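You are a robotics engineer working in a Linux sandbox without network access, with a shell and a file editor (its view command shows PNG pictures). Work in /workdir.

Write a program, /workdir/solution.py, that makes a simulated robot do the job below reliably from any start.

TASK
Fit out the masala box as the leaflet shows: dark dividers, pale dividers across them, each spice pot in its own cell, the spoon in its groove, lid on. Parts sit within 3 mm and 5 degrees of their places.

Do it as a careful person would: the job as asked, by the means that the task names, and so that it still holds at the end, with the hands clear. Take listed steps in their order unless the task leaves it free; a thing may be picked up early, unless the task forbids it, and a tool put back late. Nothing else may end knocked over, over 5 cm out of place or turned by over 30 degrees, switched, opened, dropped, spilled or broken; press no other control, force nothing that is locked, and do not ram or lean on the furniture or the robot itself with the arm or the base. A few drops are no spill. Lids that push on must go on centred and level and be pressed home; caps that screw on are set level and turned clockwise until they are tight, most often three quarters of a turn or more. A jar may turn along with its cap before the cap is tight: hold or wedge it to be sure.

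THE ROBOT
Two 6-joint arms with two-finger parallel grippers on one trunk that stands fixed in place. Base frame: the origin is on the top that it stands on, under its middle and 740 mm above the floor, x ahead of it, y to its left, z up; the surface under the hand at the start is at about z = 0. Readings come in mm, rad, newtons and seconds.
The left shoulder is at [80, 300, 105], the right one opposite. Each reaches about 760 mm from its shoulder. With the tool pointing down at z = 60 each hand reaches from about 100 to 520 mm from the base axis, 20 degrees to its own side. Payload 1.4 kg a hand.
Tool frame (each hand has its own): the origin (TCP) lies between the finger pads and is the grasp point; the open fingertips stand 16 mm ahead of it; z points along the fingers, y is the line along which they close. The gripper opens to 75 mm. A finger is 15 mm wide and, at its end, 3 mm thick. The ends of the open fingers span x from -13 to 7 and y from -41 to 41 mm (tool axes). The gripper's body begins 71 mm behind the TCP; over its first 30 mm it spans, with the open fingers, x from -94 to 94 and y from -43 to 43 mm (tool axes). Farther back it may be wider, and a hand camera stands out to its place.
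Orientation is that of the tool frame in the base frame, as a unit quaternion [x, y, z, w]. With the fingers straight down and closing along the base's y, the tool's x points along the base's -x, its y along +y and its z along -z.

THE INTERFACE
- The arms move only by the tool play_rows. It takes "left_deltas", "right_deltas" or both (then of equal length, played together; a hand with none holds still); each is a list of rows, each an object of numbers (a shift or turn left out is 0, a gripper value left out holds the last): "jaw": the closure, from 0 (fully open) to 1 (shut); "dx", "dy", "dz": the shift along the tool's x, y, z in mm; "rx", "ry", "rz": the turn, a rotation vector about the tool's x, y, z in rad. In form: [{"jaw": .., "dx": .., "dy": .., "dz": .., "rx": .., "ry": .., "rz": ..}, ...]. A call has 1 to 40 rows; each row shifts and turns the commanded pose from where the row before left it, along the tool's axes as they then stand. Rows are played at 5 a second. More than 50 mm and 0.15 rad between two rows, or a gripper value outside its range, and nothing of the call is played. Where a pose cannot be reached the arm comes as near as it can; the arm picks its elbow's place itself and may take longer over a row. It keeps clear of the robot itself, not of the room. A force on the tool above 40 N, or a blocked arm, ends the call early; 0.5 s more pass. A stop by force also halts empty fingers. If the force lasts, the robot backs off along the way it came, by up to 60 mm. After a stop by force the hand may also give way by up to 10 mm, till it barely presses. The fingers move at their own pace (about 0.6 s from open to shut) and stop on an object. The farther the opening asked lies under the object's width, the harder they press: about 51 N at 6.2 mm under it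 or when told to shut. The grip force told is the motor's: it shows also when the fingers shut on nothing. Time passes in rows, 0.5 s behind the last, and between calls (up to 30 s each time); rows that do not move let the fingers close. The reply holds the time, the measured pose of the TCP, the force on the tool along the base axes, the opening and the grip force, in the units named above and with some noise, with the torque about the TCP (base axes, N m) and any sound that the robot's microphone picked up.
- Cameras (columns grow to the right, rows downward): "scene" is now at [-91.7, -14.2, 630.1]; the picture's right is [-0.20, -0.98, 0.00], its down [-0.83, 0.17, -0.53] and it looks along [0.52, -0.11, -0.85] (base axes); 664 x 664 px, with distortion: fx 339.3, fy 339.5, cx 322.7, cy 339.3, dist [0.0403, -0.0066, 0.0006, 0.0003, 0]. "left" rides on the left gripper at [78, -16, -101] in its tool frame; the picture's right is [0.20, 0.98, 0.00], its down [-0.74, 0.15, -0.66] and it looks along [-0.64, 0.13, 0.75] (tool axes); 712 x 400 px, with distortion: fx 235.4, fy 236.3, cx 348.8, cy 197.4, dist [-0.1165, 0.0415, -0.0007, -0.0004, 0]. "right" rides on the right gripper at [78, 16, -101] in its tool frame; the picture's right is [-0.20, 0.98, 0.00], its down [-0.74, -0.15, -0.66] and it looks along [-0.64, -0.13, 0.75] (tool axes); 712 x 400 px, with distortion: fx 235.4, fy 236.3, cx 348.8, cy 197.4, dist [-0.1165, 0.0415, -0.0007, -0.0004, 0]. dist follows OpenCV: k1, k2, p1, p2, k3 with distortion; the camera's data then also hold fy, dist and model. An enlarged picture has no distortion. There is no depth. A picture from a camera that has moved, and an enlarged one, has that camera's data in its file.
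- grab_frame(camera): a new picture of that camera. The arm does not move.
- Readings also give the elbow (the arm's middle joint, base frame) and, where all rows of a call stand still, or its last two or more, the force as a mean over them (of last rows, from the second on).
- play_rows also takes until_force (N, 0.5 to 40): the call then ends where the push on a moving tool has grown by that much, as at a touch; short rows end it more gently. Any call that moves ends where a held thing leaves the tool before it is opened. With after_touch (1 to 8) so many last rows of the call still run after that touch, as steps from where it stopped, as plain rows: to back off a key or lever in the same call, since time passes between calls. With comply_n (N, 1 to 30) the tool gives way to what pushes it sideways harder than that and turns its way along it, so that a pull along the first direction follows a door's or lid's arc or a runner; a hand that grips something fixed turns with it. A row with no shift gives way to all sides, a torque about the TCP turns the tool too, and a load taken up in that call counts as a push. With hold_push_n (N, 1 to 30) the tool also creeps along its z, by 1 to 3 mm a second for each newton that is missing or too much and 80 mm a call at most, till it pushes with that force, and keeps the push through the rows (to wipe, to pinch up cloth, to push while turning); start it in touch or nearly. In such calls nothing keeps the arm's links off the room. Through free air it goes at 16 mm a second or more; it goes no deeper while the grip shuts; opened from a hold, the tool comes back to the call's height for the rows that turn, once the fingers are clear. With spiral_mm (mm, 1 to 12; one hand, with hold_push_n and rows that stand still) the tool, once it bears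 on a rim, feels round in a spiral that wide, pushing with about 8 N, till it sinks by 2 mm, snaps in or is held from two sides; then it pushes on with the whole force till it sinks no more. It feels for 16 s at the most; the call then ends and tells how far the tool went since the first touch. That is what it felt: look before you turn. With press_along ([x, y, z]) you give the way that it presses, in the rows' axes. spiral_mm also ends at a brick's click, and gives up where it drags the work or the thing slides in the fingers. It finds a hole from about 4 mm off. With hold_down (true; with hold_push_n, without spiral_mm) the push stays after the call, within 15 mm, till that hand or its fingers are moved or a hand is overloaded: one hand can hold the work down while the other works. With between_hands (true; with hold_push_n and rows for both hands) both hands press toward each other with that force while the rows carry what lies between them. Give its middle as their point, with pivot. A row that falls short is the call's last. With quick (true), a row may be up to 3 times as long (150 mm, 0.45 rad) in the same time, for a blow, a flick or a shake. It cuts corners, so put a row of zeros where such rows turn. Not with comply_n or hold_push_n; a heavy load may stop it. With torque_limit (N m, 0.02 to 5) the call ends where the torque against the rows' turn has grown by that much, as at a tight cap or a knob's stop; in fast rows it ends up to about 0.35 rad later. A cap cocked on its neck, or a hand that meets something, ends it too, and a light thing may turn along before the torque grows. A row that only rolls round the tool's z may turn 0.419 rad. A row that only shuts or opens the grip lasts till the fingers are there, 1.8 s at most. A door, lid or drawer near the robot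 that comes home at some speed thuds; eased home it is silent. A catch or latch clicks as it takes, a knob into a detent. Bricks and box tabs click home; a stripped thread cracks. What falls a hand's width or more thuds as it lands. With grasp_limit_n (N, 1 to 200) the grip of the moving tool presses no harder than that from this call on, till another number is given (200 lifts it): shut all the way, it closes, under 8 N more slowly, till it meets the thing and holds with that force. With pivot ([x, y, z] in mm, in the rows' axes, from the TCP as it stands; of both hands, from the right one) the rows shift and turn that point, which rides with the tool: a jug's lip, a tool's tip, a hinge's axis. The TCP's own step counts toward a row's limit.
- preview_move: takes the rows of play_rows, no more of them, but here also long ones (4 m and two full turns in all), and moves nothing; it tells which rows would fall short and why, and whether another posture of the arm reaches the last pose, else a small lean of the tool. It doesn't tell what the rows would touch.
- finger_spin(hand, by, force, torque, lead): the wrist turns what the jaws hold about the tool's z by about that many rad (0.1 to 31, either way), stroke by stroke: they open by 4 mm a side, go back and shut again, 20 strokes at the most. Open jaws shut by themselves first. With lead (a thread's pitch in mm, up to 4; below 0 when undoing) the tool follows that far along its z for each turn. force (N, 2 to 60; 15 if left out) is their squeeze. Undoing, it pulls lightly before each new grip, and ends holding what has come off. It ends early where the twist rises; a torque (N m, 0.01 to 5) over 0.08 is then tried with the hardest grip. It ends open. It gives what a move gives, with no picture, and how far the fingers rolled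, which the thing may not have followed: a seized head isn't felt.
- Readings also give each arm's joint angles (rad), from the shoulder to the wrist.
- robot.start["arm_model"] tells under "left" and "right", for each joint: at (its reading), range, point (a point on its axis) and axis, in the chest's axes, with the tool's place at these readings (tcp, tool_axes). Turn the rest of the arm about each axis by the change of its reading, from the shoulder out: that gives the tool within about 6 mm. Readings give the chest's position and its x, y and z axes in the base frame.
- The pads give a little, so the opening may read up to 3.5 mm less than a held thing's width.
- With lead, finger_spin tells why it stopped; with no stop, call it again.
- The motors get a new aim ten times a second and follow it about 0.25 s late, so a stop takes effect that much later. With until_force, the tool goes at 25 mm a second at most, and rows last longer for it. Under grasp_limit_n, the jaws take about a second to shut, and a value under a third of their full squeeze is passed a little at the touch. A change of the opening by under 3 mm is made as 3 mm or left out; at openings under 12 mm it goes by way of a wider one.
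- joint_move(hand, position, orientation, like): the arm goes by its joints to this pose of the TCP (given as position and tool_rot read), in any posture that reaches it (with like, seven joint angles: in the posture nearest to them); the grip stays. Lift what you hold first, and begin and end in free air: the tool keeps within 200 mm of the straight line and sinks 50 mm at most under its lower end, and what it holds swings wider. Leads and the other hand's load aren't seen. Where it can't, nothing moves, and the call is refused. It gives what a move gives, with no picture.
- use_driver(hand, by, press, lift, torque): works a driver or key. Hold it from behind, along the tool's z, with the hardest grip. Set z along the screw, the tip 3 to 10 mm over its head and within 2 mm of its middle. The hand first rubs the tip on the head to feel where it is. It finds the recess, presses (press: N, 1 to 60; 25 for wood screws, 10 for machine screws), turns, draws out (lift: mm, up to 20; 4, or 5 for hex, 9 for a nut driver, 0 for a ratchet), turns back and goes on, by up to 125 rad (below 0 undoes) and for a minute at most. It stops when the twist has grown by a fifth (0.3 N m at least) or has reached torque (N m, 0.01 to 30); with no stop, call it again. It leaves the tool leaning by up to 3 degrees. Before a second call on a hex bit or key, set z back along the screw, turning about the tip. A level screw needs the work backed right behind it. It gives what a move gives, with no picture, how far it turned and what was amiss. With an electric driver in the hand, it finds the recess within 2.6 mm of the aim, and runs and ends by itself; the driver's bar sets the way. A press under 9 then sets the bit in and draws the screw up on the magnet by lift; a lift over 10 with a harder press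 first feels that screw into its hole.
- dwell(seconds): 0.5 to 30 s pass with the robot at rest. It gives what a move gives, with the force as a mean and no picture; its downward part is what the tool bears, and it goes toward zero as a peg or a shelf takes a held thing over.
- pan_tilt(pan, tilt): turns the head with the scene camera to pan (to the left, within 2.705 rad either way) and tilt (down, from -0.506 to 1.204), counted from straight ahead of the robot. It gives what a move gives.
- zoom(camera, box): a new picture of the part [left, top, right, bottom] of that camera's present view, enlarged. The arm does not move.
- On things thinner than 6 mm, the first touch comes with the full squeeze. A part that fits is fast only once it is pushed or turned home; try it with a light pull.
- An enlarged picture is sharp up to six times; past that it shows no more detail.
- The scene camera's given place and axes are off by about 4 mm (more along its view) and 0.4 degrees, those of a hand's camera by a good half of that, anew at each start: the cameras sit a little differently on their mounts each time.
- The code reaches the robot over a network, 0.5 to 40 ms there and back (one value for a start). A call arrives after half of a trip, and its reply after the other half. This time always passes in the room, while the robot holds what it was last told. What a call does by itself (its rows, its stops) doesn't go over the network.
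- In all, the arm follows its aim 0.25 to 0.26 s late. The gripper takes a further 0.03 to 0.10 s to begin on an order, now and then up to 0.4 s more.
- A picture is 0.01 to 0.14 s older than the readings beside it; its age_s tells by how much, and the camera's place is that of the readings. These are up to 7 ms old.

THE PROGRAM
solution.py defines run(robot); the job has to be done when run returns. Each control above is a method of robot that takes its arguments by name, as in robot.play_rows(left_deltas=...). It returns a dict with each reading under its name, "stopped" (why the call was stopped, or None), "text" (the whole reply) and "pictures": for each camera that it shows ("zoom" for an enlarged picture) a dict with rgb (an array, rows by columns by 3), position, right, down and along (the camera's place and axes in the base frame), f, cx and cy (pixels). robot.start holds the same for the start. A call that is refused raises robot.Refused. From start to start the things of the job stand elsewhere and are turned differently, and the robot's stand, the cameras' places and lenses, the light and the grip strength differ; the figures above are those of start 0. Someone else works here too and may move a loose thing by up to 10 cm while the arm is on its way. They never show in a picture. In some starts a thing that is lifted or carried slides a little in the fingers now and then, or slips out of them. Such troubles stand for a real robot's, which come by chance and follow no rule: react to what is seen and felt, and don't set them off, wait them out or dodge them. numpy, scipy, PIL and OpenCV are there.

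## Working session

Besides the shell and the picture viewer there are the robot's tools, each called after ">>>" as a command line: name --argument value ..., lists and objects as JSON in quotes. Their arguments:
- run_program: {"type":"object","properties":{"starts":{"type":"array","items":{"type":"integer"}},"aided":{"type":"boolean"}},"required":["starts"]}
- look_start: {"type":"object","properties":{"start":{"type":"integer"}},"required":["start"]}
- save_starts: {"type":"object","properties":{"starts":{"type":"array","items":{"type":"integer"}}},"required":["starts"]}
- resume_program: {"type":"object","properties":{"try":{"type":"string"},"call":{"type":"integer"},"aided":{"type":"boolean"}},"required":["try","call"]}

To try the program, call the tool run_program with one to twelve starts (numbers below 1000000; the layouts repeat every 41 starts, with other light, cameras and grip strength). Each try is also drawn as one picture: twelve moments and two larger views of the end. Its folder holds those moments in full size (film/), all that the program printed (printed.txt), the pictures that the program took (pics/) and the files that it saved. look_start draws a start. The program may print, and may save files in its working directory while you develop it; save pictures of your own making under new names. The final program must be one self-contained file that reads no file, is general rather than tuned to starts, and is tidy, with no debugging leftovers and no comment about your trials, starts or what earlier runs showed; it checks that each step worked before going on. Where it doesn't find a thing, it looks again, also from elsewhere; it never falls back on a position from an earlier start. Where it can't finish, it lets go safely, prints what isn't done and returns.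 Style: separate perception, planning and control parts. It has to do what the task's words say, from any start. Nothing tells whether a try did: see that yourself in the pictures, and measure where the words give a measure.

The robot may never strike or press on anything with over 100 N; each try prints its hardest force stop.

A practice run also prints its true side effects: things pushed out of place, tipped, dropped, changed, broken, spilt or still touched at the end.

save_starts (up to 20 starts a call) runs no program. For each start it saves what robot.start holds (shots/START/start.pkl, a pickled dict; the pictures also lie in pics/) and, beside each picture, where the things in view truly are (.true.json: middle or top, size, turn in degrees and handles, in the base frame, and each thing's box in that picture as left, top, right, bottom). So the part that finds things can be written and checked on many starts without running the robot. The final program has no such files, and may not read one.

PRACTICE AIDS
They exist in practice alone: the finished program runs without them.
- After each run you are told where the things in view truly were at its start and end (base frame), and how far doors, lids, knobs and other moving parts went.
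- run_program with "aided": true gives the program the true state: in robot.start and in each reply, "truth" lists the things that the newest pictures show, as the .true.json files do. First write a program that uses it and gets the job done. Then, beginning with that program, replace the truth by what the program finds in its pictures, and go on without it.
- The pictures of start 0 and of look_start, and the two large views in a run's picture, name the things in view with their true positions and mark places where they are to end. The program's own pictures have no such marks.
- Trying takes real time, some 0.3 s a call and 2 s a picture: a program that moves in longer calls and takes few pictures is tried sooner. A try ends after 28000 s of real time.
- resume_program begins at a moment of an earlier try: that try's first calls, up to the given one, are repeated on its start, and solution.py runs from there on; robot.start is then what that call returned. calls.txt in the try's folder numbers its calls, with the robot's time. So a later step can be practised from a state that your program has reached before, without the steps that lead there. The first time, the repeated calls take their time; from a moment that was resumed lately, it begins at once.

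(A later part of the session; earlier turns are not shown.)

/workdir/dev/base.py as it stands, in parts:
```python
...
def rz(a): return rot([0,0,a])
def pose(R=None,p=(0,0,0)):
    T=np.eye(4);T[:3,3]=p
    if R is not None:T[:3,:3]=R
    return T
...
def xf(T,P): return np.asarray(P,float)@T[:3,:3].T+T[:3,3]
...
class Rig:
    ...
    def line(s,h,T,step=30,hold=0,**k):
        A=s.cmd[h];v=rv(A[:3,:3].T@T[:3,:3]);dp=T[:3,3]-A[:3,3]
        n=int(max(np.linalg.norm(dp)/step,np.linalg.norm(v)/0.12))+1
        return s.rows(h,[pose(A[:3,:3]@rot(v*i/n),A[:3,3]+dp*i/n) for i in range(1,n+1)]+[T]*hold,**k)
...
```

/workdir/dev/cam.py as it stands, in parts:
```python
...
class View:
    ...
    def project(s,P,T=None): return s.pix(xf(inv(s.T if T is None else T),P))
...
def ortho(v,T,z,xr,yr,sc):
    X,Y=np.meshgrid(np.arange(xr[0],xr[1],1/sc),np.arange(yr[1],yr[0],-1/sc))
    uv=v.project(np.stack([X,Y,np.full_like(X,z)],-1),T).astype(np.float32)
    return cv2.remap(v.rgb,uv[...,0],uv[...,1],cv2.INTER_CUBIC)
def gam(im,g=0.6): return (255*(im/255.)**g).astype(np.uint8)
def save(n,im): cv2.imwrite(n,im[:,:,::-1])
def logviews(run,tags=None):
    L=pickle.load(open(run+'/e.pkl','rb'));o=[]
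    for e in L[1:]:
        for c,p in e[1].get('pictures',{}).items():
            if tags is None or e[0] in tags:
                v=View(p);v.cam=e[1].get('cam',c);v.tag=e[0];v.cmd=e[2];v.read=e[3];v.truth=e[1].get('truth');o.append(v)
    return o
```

View /workdir/dev/b.png

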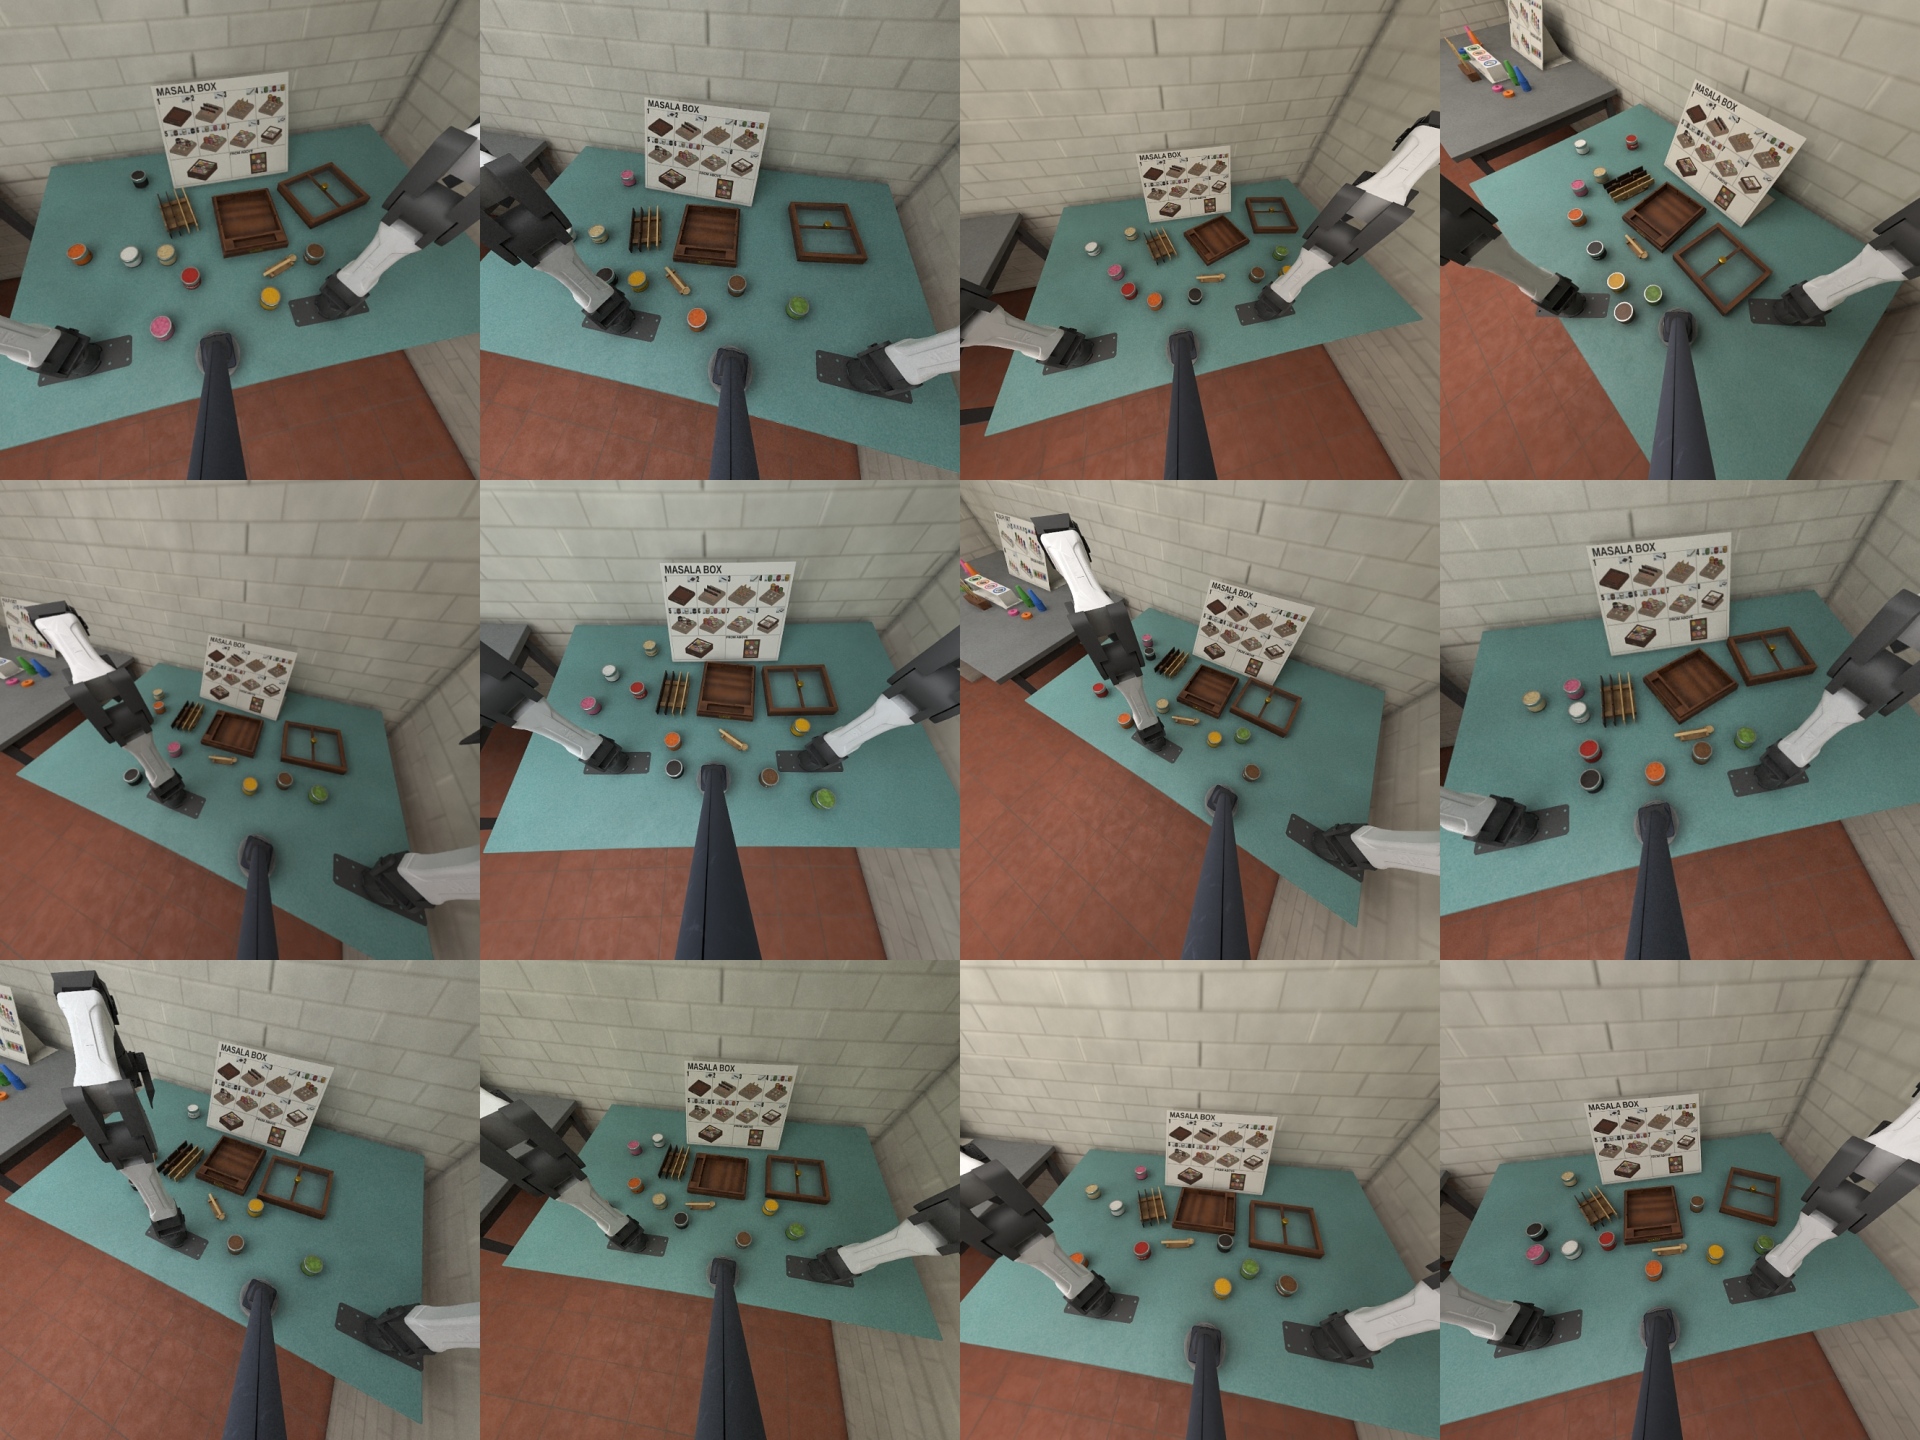

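View /workdir/dev/a.png

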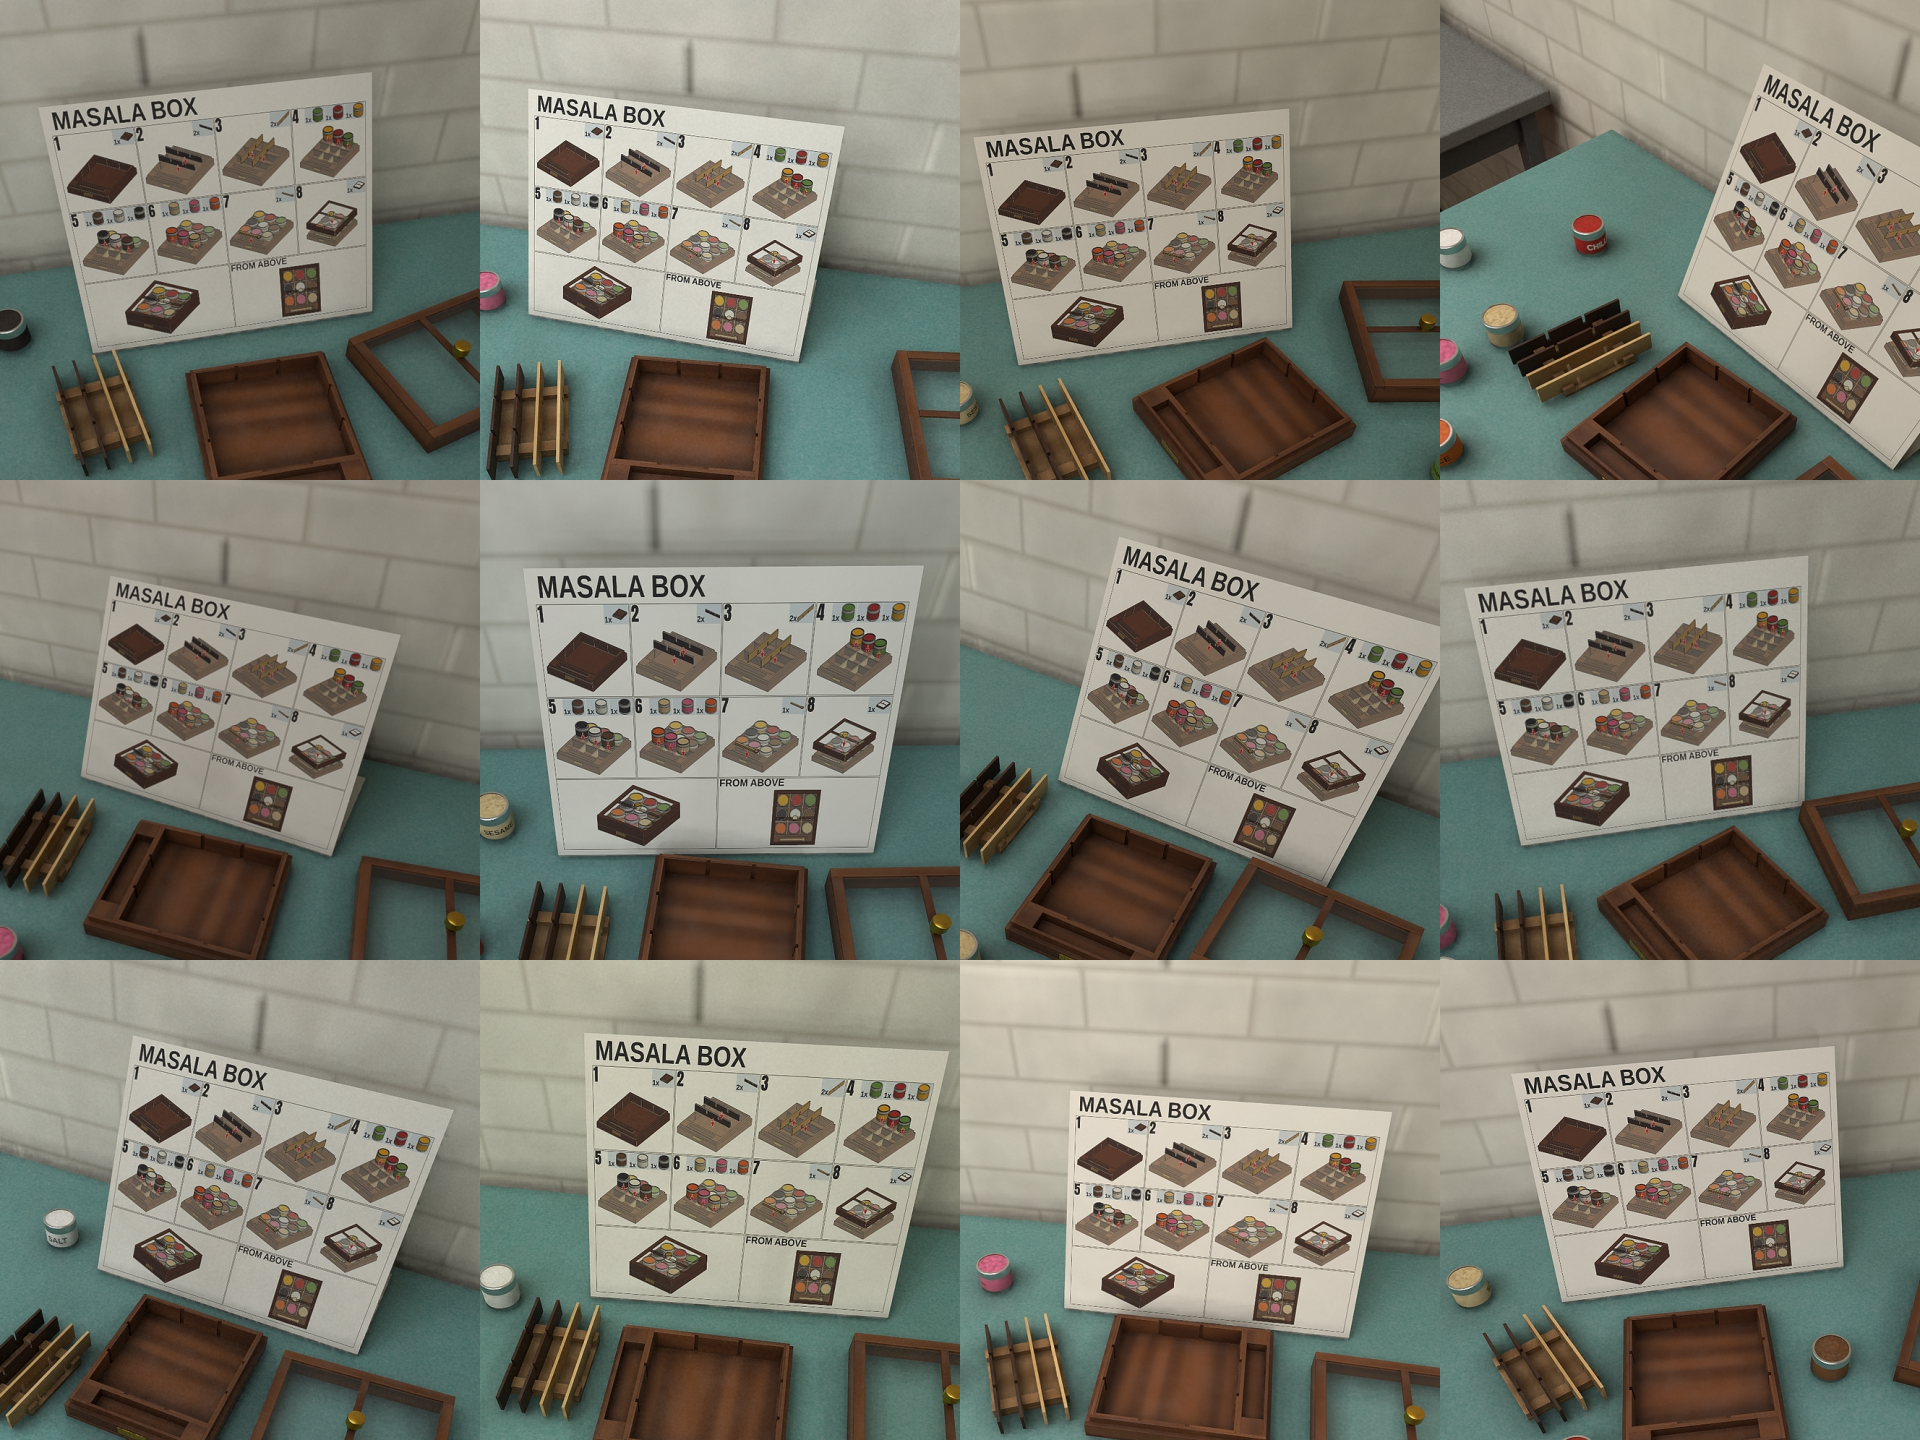

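```bash
cd /workdir/dev; cat > v2.py <<'E'
from cam import *
from scipy.optimize import least_squares
np.set_printoptions(precision=1,suppress=True,linewidth=170)
S=[0,2,4,12,15,17,25,28,29,35,37,39]
ims=[]
for s in S:
    v=logviews(f'../runs/009_start{s}',['full'])[0]
    o=ortho(v,v.T,0,(-300,1000),(-1000,1000),0.3)
    for x in range(-200,1000,200): cv2.line(o,(int((x+300)*.3),0),(int((x+300)*.3),600),(255,255,0) if x==0 else (90,90,90),1)
    for y in range(-800,1000,200): cv2.line(o,(0,int((1000-y)*.3)),(400,int((1000-y)*.3)),(255,255,0) if y==0 else (90,90,90),1)
    ims.append(cv2.resize(o,None,fx=.8,fy=.8,interpolation=cv2.INTER_AREA))
save('a.png',np.vstack([np.hstack(ims[i:i+6]) for i in(0,6)]))
# leaflet corners from the montage (480 px tiles)
C={0:[(39,107),(372,72),(372,311),(92,353)],2:[(48,89),(365,125),(319,362),(49,314)],4:[(13,137),(329,109),(331,327),(58,365)],17:[(43,89),(443,85),(394,372),(79,375)],29:[(133,76),(453,149),(358,395),(98,309)],37:[(110,130),(431,151),(389,378),(105,347)]}
for s,c in C.items():
    v=logviews(f'../runs/009_start{s}',['leaf'])[0];H,W=v.rgb.shape[:2];c=np.array(c,float)*[W/480,H/480]
    def f(x):
        w,h,l,z=x[3:6].tolist()+[2];T=pose(rz(x[2]*D),[x[0],x[1],z])
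        return (v.project(xf(T,[(h*np.sin(l*D),w/2,h*np.cos(l*D)),(h*np.sin(l*D),-w/2,h*np.cos(l*D)),(0,-w/2,0),(0,w/2,0)]))-c).ravel()
    r=least_squares(f,[600,0,0,440,330,20]);print(s,r.x,np.abs(r.fun).max())
E
python3 v2.py
```

```text
0 [ 570.9 -147.9    0.2  420.8  300.4   30.3] 0.863971975830097
2 [550.6 213.9  -1.7 417.2 299.6  30.1] 1.0984381102955325
4 [ 571.7 -149.2   -1.3  420.   300.2   29.1] 0.6568445673143515
17 [466.  -52.1   0.4 415.9 296.8  30.5] 0.6327366122682179
29 [562.5 261.8  -0.4 417.6 298.7  29.9] 0.7460549172998867
37 [560.4  23.9   0.2 422.8 303.3  30.3] 1.319680743302456
```

View /workdir/dev/a.png

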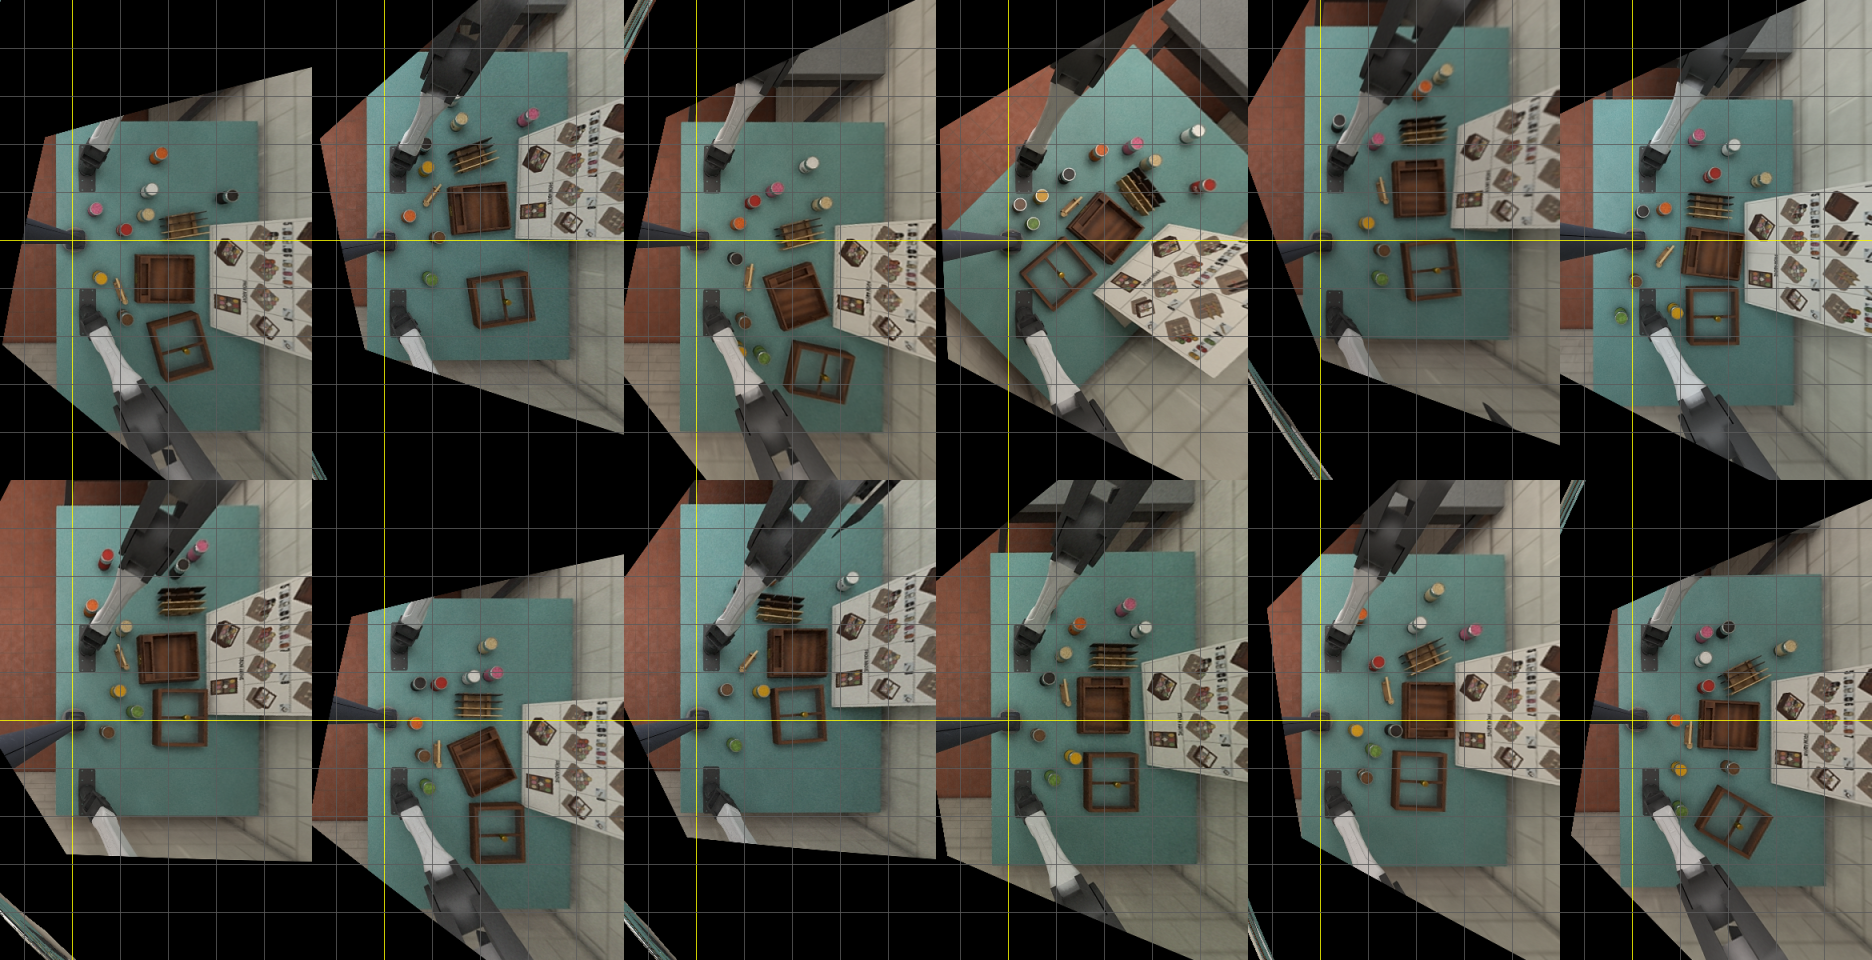

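```bash
cd /workdir/dev; cat > v3.py <<'E'
from cam import *
for s in [0,2,4,12,15,17,25,28,29,35,37,39]:
    L=pickle.load(open(f'../runs/009_start{s}/e.pkl','rb'))
    for e in L:
        if e[0]=='rows': r=e[1];print(s,r['stopped'],r['right_position'],r['right_joint angles'],r['right_ft_force'],e[2]['right'][:3,3].round())
    if s==15: print(r['text'][600:])
print(L[0][1]['truth'].keys() if isinstance(L[0][1]['truth'],dict) else len(L[0][1]['truth']))
E
python3 v3.py; ls ../runs/009_start15/film
```

```text
0 None [202.1, -576.0, 261.5] [-1.096, 0.04, 0.0, 1.234, 1.424, 1.569, 0.0] [2.7, -3.9, 6.4] [ 201. -576.  260.]
2 None [239.4, -511.3, 269.4] [-1.002, 0.005, 0.0, 1.232, 1.546, 1.325, -0.077] [13.1, 20.8, 0.2] [ 201. -576.  260.]
4 None [202.7, -576.6, 259.4] [-1.093, 0.044, 0.0, 1.239, 1.422, 1.574, 0.003] [-1.3, 3.9, -4.4] [ 201. -576.  260.]
12 None [201.5, -575.7, 260.9] [-1.096, 0.042, 0.0, 1.234, 1.429, 1.573, 0.002] [3.4, -3.2, 4.6] [ 201. -576.  260.]
15 stopped in row 23 (right hand): the force on the tool passed its limit at 40 N (the readings are from after the stop); the commanded pose is now the measured one [339.7, -408.5, 273.0] [-0.536, 0.014, 0.0, 1.239, 1.454, 1.23, -0.134] [1.7, 4.0, -4.6] [ 201. -576.  260.]
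.0]
left joints allow a turn about the tool's z of: [2.094, -2.094]
right joints allow a turn about the tool's z of: [2.269, -2.094]
the right forearm leant on something, up to 35 N
chest position: [0.2, -0.1, 105.0]
chest axes: [[1.0, -0.0004, 0.0], [0.0004, 1.0, -0.0001], [0.0, 0.0001, 1.0]]
head pan, tilt: [0.363, 0.848]
hardest press of base, trunk or arm so far: 31 N
stops so far: 1, the hardest at 40 N
stopped in row 23 (right hand): the force on the tool passed its limit at 40 N (the readings are from after the stop); the commanded pose is now the measured one
17 None [201.1, -577.5, 260.6] [-1.098, 0.045, 0.0, 1.234, 1.424, 1.574, -0.002] [1.4, -1.5, 1.6] [ 201. -576.  260.]
25 stopped in row 23 (right hand): the force on the tool passed its limit at 40 N (the readings are from after the stop); the commanded pose is now the measured one [337.0, -408.5, 271.5] [-0.536, 0.01, 0.0, 1.244, 1.461, 1.239, -0.14] [-0.4, 0.8, 0.5] [ 201. -576.  260.]
28 None [200.9, -573.4, 259.4] [-1.094, 0.026, 0.0, 1.26, 1.414, 1.573, 0.003] [1.8, -0.8, 2.0] [ 201. -576.  260.]
29 stopped in row 24 (right hand): the force on the tool passed its limit at 40 N (the readings are from after the stop); the commanded pose is now the measured one [338.7, -417.8, 270.7] [-0.546, 0.021, 0.0, 1.237, 1.449, 1.267, -0.134] [0.9, 3.5, -2.1] [ 201. -576.  260.]
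35 None [200.7, -576.6, 258.8] [-1.101, 0.04, 0.0, 1.244, 1.421, 1.569, -0.002] [0.3, 0.6, -1.4] [ 201. -576.  260.]
37 None [201.7, -576.9, 259.3] [-1.096, 0.044, 0.0, 1.239, 1.422, 1.573, -0.002] [0.8, 1.4, -3.2] [ 201. -576.  260.]
39 None [201.2, -577.2, 259.4] [-1.1, 0.042, 0.0, 1.241, 1.421, 1.571, 0.0] [-0.3, 1.1, -2.1] [ 201. -576.  260.]
16
00_0s.png
01_0s.png
02_5s.png
03_5s.png
04_5s.png
05_5s.png
06_5s.png
07_5s.png
08_5s.png
09_5s.png
10_6s.png
11_6s.png
```

View /workdir/runs/009_start15/film.png

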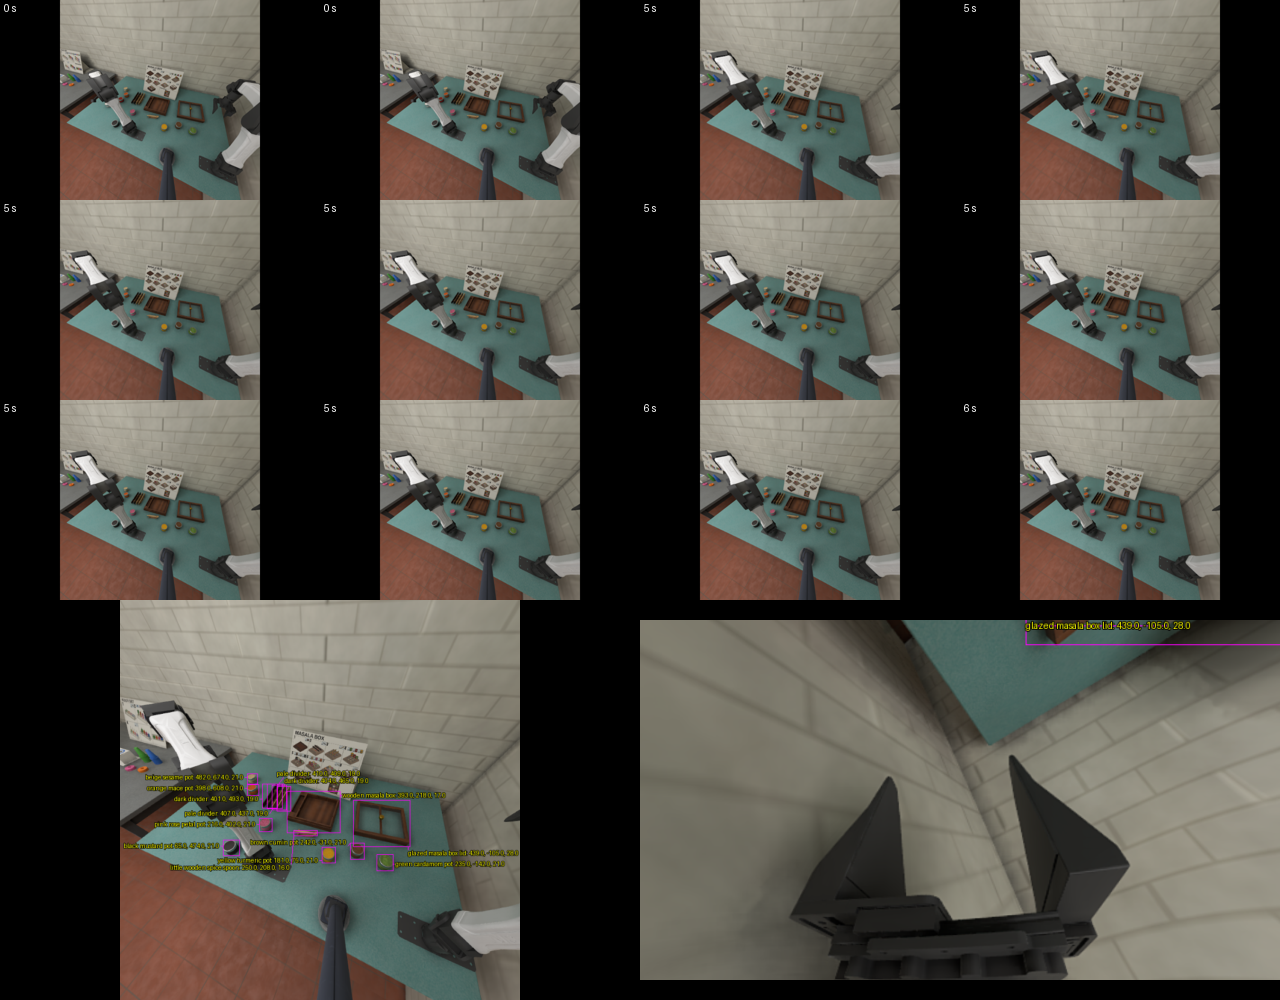

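```bash
mkdir -p /workdir/dev/s; cd /workdir/dev
cat > s/10_geometry.py <<'E'
"""Fits out the masala box as its leaflet shows.

Lengths are in mm and angles in rad. A pose is a 4 x 4 matrix; a small change of a pose is a
six-vector (shift, then turn) in that pose's own axes.

The file has these parts: geometry, the parts of the kit, the arms' model, perception, planning,
control, and the job itself.
"""
import itertools

import cv2
import numpy as np
from scipy.optimize import linear_sum_assignment
from scipy.spatial.transform import Rotation

DEG = np.pi / 180
HANDS = ("left", "right")


class Trouble(Exception):
    """A step did not work out."""


# ======================================================================================
# Geometry
# ======================================================================================

def rot(vector):
    return cv2.Rodrigues(np.array(vector, float))[0]


def rx(angle):
    return rot((angle, 0, 0))


def ry(angle):
    return rot((0, angle, 0))


def rz(angle):
    return rot((0, 0, angle))


def rotvec(R):
    return Rotation.from_matrix(R).as_rotvec()


def pose(R=None, p=(0, 0, 0)):
    T = np.eye(4)
    T[:3, 3] = p
    if R is not None:
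        T[:3, :3] = R
    return T


def shift(x=0.0, y=0.0, z=0.0):
    return pose(None, (x, y, z))


def flat(x, y, yaw=0.0, z=0.0):
    """The pose of something that stands upright."""
    return pose(rz(yaw), (x, y, z))


def inv(T):
    return pose(T[:3, :3].T, -T[:3, :3].T @ T[:3, 3])


def apply(T, points):
    return np.asarray(points, float) @ T[:3, :3].T + T[:3, 3]


def twist(change):
    return pose(rot(change[3:]), change[:3])


def change(A, B):
    """The six-vector that leads from pose A to pose B."""
    T = inv(A) @ B
    return np.r_[T[:3, 3], rotvec(T[:3, :3])]


def adjoint(T):
    """Carries a six-vector from the axes of T into those that T is given in."""
    R, p = T[:3, :3], T[:3, 3]
    return np.block([[R, np.cross(p, R.T).T], [np.zeros((3, 3)), R]])


def spread(shifts, turns):
    """A covariance from standard deviations in mm and in degrees."""
    return np.diag(np.r_[np.broadcast_to(shifts, 3), np.broadcast_to(turns, 3) * DEG] ** 2)


def yaw_of(T):
    return np.arctan2(T[1, 0], T[0, 0])


def lean_of(T):
    return np.arccos(np.clip(T[2, 2], -1, 1))


def grounded(T, z=0.0):
    return flat(T[0, 3], T[1, 3], yaw_of(T), z)


def apart(A, B):
    """The level distance between two poses."""
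    return np.hypot(*(A[:2, 3] - B[:2, 3]))


def between(A, B, part):
    turn = rotvec(A[:3, :3].T @ B[:3, :3])
    return pose(A[:3, :3] @ rot(turn * part), A[:3, 3] + (B[:3, 3] - A[:3, 3]) * part)


def grid(*axes):
    return np.array(list(itertools.product(*axes)), float)


def circle(radius, z, count):
    angle = np.arange(count) * 2 * np.pi / count
    return np.c_[radius * np.cos(angle), radius * np.sin(angle), np.full(count, z)]


class Shape:
    """A solid of blocks (x0, x1, y0, y1, z0, z1) and upright drums (x, y, radius, z0, z1).

    Its outline is made of the blocks' creases, the drums' sides and the given rings (x, y, radius, z).
    """

    def __init__(self, blocks=(), drums=(), rings=(), step=3.0):
        blocks = np.array(blocks, float).reshape(-1, 3, 2)
        self.low, self.high = blocks.min(2), blocks.max(2)
        self.drums = np.array(drums, float).reshape(-1, 5)
        self.step = step
        edges = list(self._creases())
        for x, y, radius, z in rings:
            ring = circle(1.0, 0.0, int(2 * np.pi * radius / step))
            edges.append((ring * radius + (x, y, z), np.cross((0, 0, 1), ring)))
        self.points, self.tangents = (np.vstack(part) for part in zip(*edges))
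        lows = [*self.low, *[(x - r, y - r, z0) for x, y, r, z0, _ in self.drums]]
        highs = [*self.high, *[(x + r, y + r, z1) for x, y, r, _, z1 in self.drums]]
        self.bounds = np.array([np.min(lows, 0), np.max(highs, 0)])
        self.corners = grid(*self.bounds.T)

    def _creases(self):
        axes = np.eye(3)
        for (low, high), a in itertools.product(zip(self.low, self.high), range(3)):
            u, w = (a + 1) % 3, (a + 2) % 3
            count = max(1, round((high[a] - low[a]) / self.step))
            along = low[a] + (np.arange(count) + 0.5) * (high[a] - low[a]) / count
            for at_u, at_w in grid((low[u], high[u]), (low[w], high[w])):
                line = along[:, None] * axes[a] + at_u * axes[u] + at_w * axes[w]
                solid = sum(self.distance(line + 0.05 * (i * axes[u] + j * axes[w])) < 0
                            for i in (-1, 1) for j in (-1, 1))
                line = line[solid % 2 == 1]
                yield line, np.tile(axes[a], (len(line), 1))

    def outline(self, eye):
        """Points on the edges that may show from this eye, and the edges' directions there."""
        points, tangents = [self.points], [self.tangents]
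        for x, y, radius, z0, z1 in self.drums:
            way = eye[:2] - (x, y)
            if np.hypot(*way) > 1.1 * radius:
                z = np.arange(z0 + self.step / 2, z1, self.step)
                for side in (-1, 1):
                    angle = np.arctan2(way[1], way[0]) + side * np.arccos(radius / np.hypot(*way))
                    points.append(grid([x + radius * np.cos(angle)], [y + radius * np.sin(angle)], z))
                    tangents.append(np.tile((0.0, 0.0, 1.0), (len(z), 1)))
        return np.vstack(points), np.vstack(tangents)

    def hides(self, eye, points, skin=0.08):
        """Whether the solid lies between the eye and each point."""
        way = points - eye
        way[np.abs(way) < 1e-9] = 1e-9
        a = (self.low + skin - eye) / way[:, None]
        b = (self.high - skin - eye) / way[:, None]
        enter, leave = np.minimum(a, b).max(2), np.maximum(a, b).min(2)
        hidden = ((enter < leave) & (enter < 1) & (leave > 0)).any(1)
        for x, y, radius, z0, z1 in self.drums:
            off, square = eye[:2] - (x, y), (way[:, :2] ** 2).sum(1)
            middle = -way[:, :2] @ off / square
            half = np.sqrt(np.maximum(middle ** 2 - (off @ off - (radius - skin) ** 2) / square, 0))
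            a, b = (z0 + skin - eye[2]) / way[:, 2], (z1 - skin - eye[2]) / way[:, 2]
            enter = np.maximum(middle - half, np.minimum(a, b))
            leave = np.minimum(middle + half, np.maximum(a, b))
            hidden |= (enter < leave) & (enter < 1) & (leave > 0)
        return hidden

    def distance(self, points):
        """How far each point lies from the solid; below zero inside it."""
        def from_gaps(gaps):
            return np.linalg.norm(np.maximum(gaps, 0), axis=-1) + np.minimum(gaps.max(-1), 0)
        gaps = np.maximum(self.low - points[:, None], points[:, None] - self.high)
        nearest = from_gaps(gaps).min(1, initial=np.inf)
        for x, y, radius, z0, z1 in self.drums:
            gaps = np.c_[np.hypot(points[:, 0] - x, points[:, 1] - y) - radius,
                         np.maximum(z0 - points[:, 2], points[:, 2] - z1)]
            nearest = np.minimum(nearest, from_gaps(gaps))
        return nearest

E
cat > s/20_kit.py <<'E'

# ======================================================================================
# The parts of the kit and their places, from the leaflet
#
# Each part's frame lies under its middle. The box's x runs along the groove to the right and
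# its y from the groove to the back.
# ======================================================================================

FLOOR, LEDGE, RIM = 6.0, 24.0, 34.0
GRID_Y, PITCH, SLOT = 16.0, 58.0, 2.6
DIVIDER_HALF, DIVIDER_HEIGHT = 87.5, 26.0
POT_RADIUS, POT_HEIGHT = 25.0, 42.0
SPOON_REST_HEIGHT = 12.0
LEAFLET_LEAN = 30 * DEG


def unslotted(half):
    """The stretches of a wall or a divider that lie beside its two slots."""
    inner, outer = PITCH / 2 - SLOT, PITCH / 2 + SLOT
    return (-half, -outer), (-inner, inner), (outer, half)


def box_shape():
    front, back = GRID_Y - 88, GRID_Y + 88
    blocks = [(-98, 98, -114, 114, 0, FLOOR), (-63, 63, -104, -77, FLOOR, 20),
              (-88, 88, back, 108, FLOOR, RIM), (-88, 88, -108, -104, FLOOR, RIM), (-88, 88, -77, front, FLOOR, RIM)]
    for s in (-1, 1):
        blocks += [(s * 92, s * 98, -114, 114, FLOOR, LEDGE), (-92, 92, s * 108, s * 114, FLOOR, LEDGE),
                   (s * 88, s * 92, -108, 108, FLOOR, RIM), (s * 63, s * 88, -104, -77, FLOOR, RIM)]
        blocks += [(a, b, GRID_Y + s * 85, GRID_Y + s * 88, FLOOR, RIM) for a, b in unslotted(88)]
        blocks += [(s * 85, s * 88, GRID_Y + a, GRID_Y + b, FLOOR, RIM) for a, b in unslotted(85)]
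    return Shape(blocks)


def divider_shape(notches_up):
    whole, notched = ((0, 13), (13, 26)) if notches_up else ((13, 26), (0, 13))
    return Shape([(-DIVIDER_HALF, DIVIDER_HALF, -2, 2, *whole)]
                 + [(a, b, -2, 2, *notched) for a, b in unslotted(DIVIDER_HALF)], step=2.0)


def lid_shape():
    blocks = [(-84, 84, -5, 5, 30, 33)]
    for s in (-1, 1):
        blocks += [(s * 93, s * 98, -114, 114, 0, 30), (-93, 93, s * 109, s * 114, 0, 30),
                   (s * 84, s * 98, -114, 114, 30, 33), (-84, 84, s * 100, s * 114, 30, 33)]
    return Shape(blocks, drums=[(0, 0, 9, 45, 55)])


BOX, LID = box_shape(), lid_shape()
DARK, PALE = divider_shape(True), divider_shape(False)
POT = Shape(drums=[(0, 0, POT_RADIUS, 0, POT_HEIGHT)], step=2.0,
            rings=[(0, 0, POT_RADIUS, 0), (0, 0, POT_RADIUS, POT_HEIGHT), (0, 0, 22, POT_HEIGHT)])
SPOON = Shape([(-56, 35, -4.5, 4.5, 0, 6)], drums=[(45, 0, 11, 1, 7)], rings=[(45, 0, 11, 7)], step=2.0)
RACK = Shape([(-55, 55, -50, 50, 0, FLOOR)])
SPOON_REST = Shape([(-40, -30, -15, 15, 0, 12), (30, 40, -15, 15, 0, 12)], step=2.0)
LEAFLET = Shape([(0, 2, -210, 210, 0, 300)], step=6.0)

# Where the dividers stand in their rack, and where they go in the box.
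RACKED = {"dark 1": shift(0, 42, FLOOR), "dark 2": shift(0, 14, FLOOR),
          "pale 1": shift(0, -14, FLOOR), "pale 2": shift(0, -42, FLOOR)}
SLOTS = {"dark": [flat(0, GRID_Y + s * PITCH / 2, 0, FLOOR) for s in (1, -1)],
         "pale": [flat(s * PITCH / 2, GRID_Y, 90 * DEG, FLOOR) for s in (1, -1)]}

# The pots, row by row from the back and each row from the left.
POT_ROWS = (("yellow", "red", "green"), ("black", "white", "brown"), ("orange", "pink", "beige"))
CELLS = {colour: shift((column - 1) * PITCH, GRID_Y + (1 - row) * PITCH, FLOOR)
         for row, colours in enumerate(POT_ROWS) for column, colour in enumerate(colours)}
GROOVE = shift(0, -90.5, 20)
LID_ON = shift(0, 0, LEDGE)

E
cat > v4.py <<'E'
from cam import *
V=logviews('../runs/007_start8')
for i,v in enumerate(V): print(i,v.cam,v.tag,v.rgb.shape,round(v.f[0]),end='; ')
ims=[cv2.resize(gam(V[i].rgb,.7),(890,500),interpolation=cv2.INTER_CUBIC) for i in(9,11,15,23)]
a=np.vstack([np.hstack(ims[:2]),np.hstack(ims[2:])])
b=np.vstack([cv2.resize(gam(V[i].rgb,.7)[100:560],(722,500),interpolation=cv2.INTER_CUBIC) for i in(24,25)])
save('a.png',np.hstack([a,b])[:,:])
E
python3 v4.py
```

```text
0 scene z (664, 664, 3) 1835; 1 scene z (664, 664, 3) 1835; 2 scene z (664, 664, 3) 1835; 3 scene z (664, 664, 3) 1835; 4 scene z (664, 664, 3) 1835; 5 scene z (664, 664, 3) 1835; 6 left fz (398, 712, 3) 811; 7 left fz (398, 712, 3) 811; 8 left box (400, 712, 3) 235; 9 left z (398, 712, 3) 846; 10 left box (400, 712, 3) 235; 11 left z (398, 712, 3) 732; 12 left box (400, 712, 3) 235; 13 left z (398, 712, 3) 1120; 14 left box (400, 712, 3) 235; 15 left z (398, 712, 3) 384; 16 left box (400, 712, 3) 235; 17 left z (398, 712, 3) 385; 18 right box (400, 712, 3) 235; 19 right z (398, 712, 3) 351; 20 right box (400, 712, 3)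 235; 21 right z (398, 712, 3) 351; 22 right box (400, 712, 3) 235; 23 right z (398, 712, 3) 719; 24 scene z (664, 664, 3) 2753; 25 scene z (664, 664, 3) 2204; 26 scene z (664, 664, 3) 1699; 27 scene z (664, 664, 3) 3672; 
```

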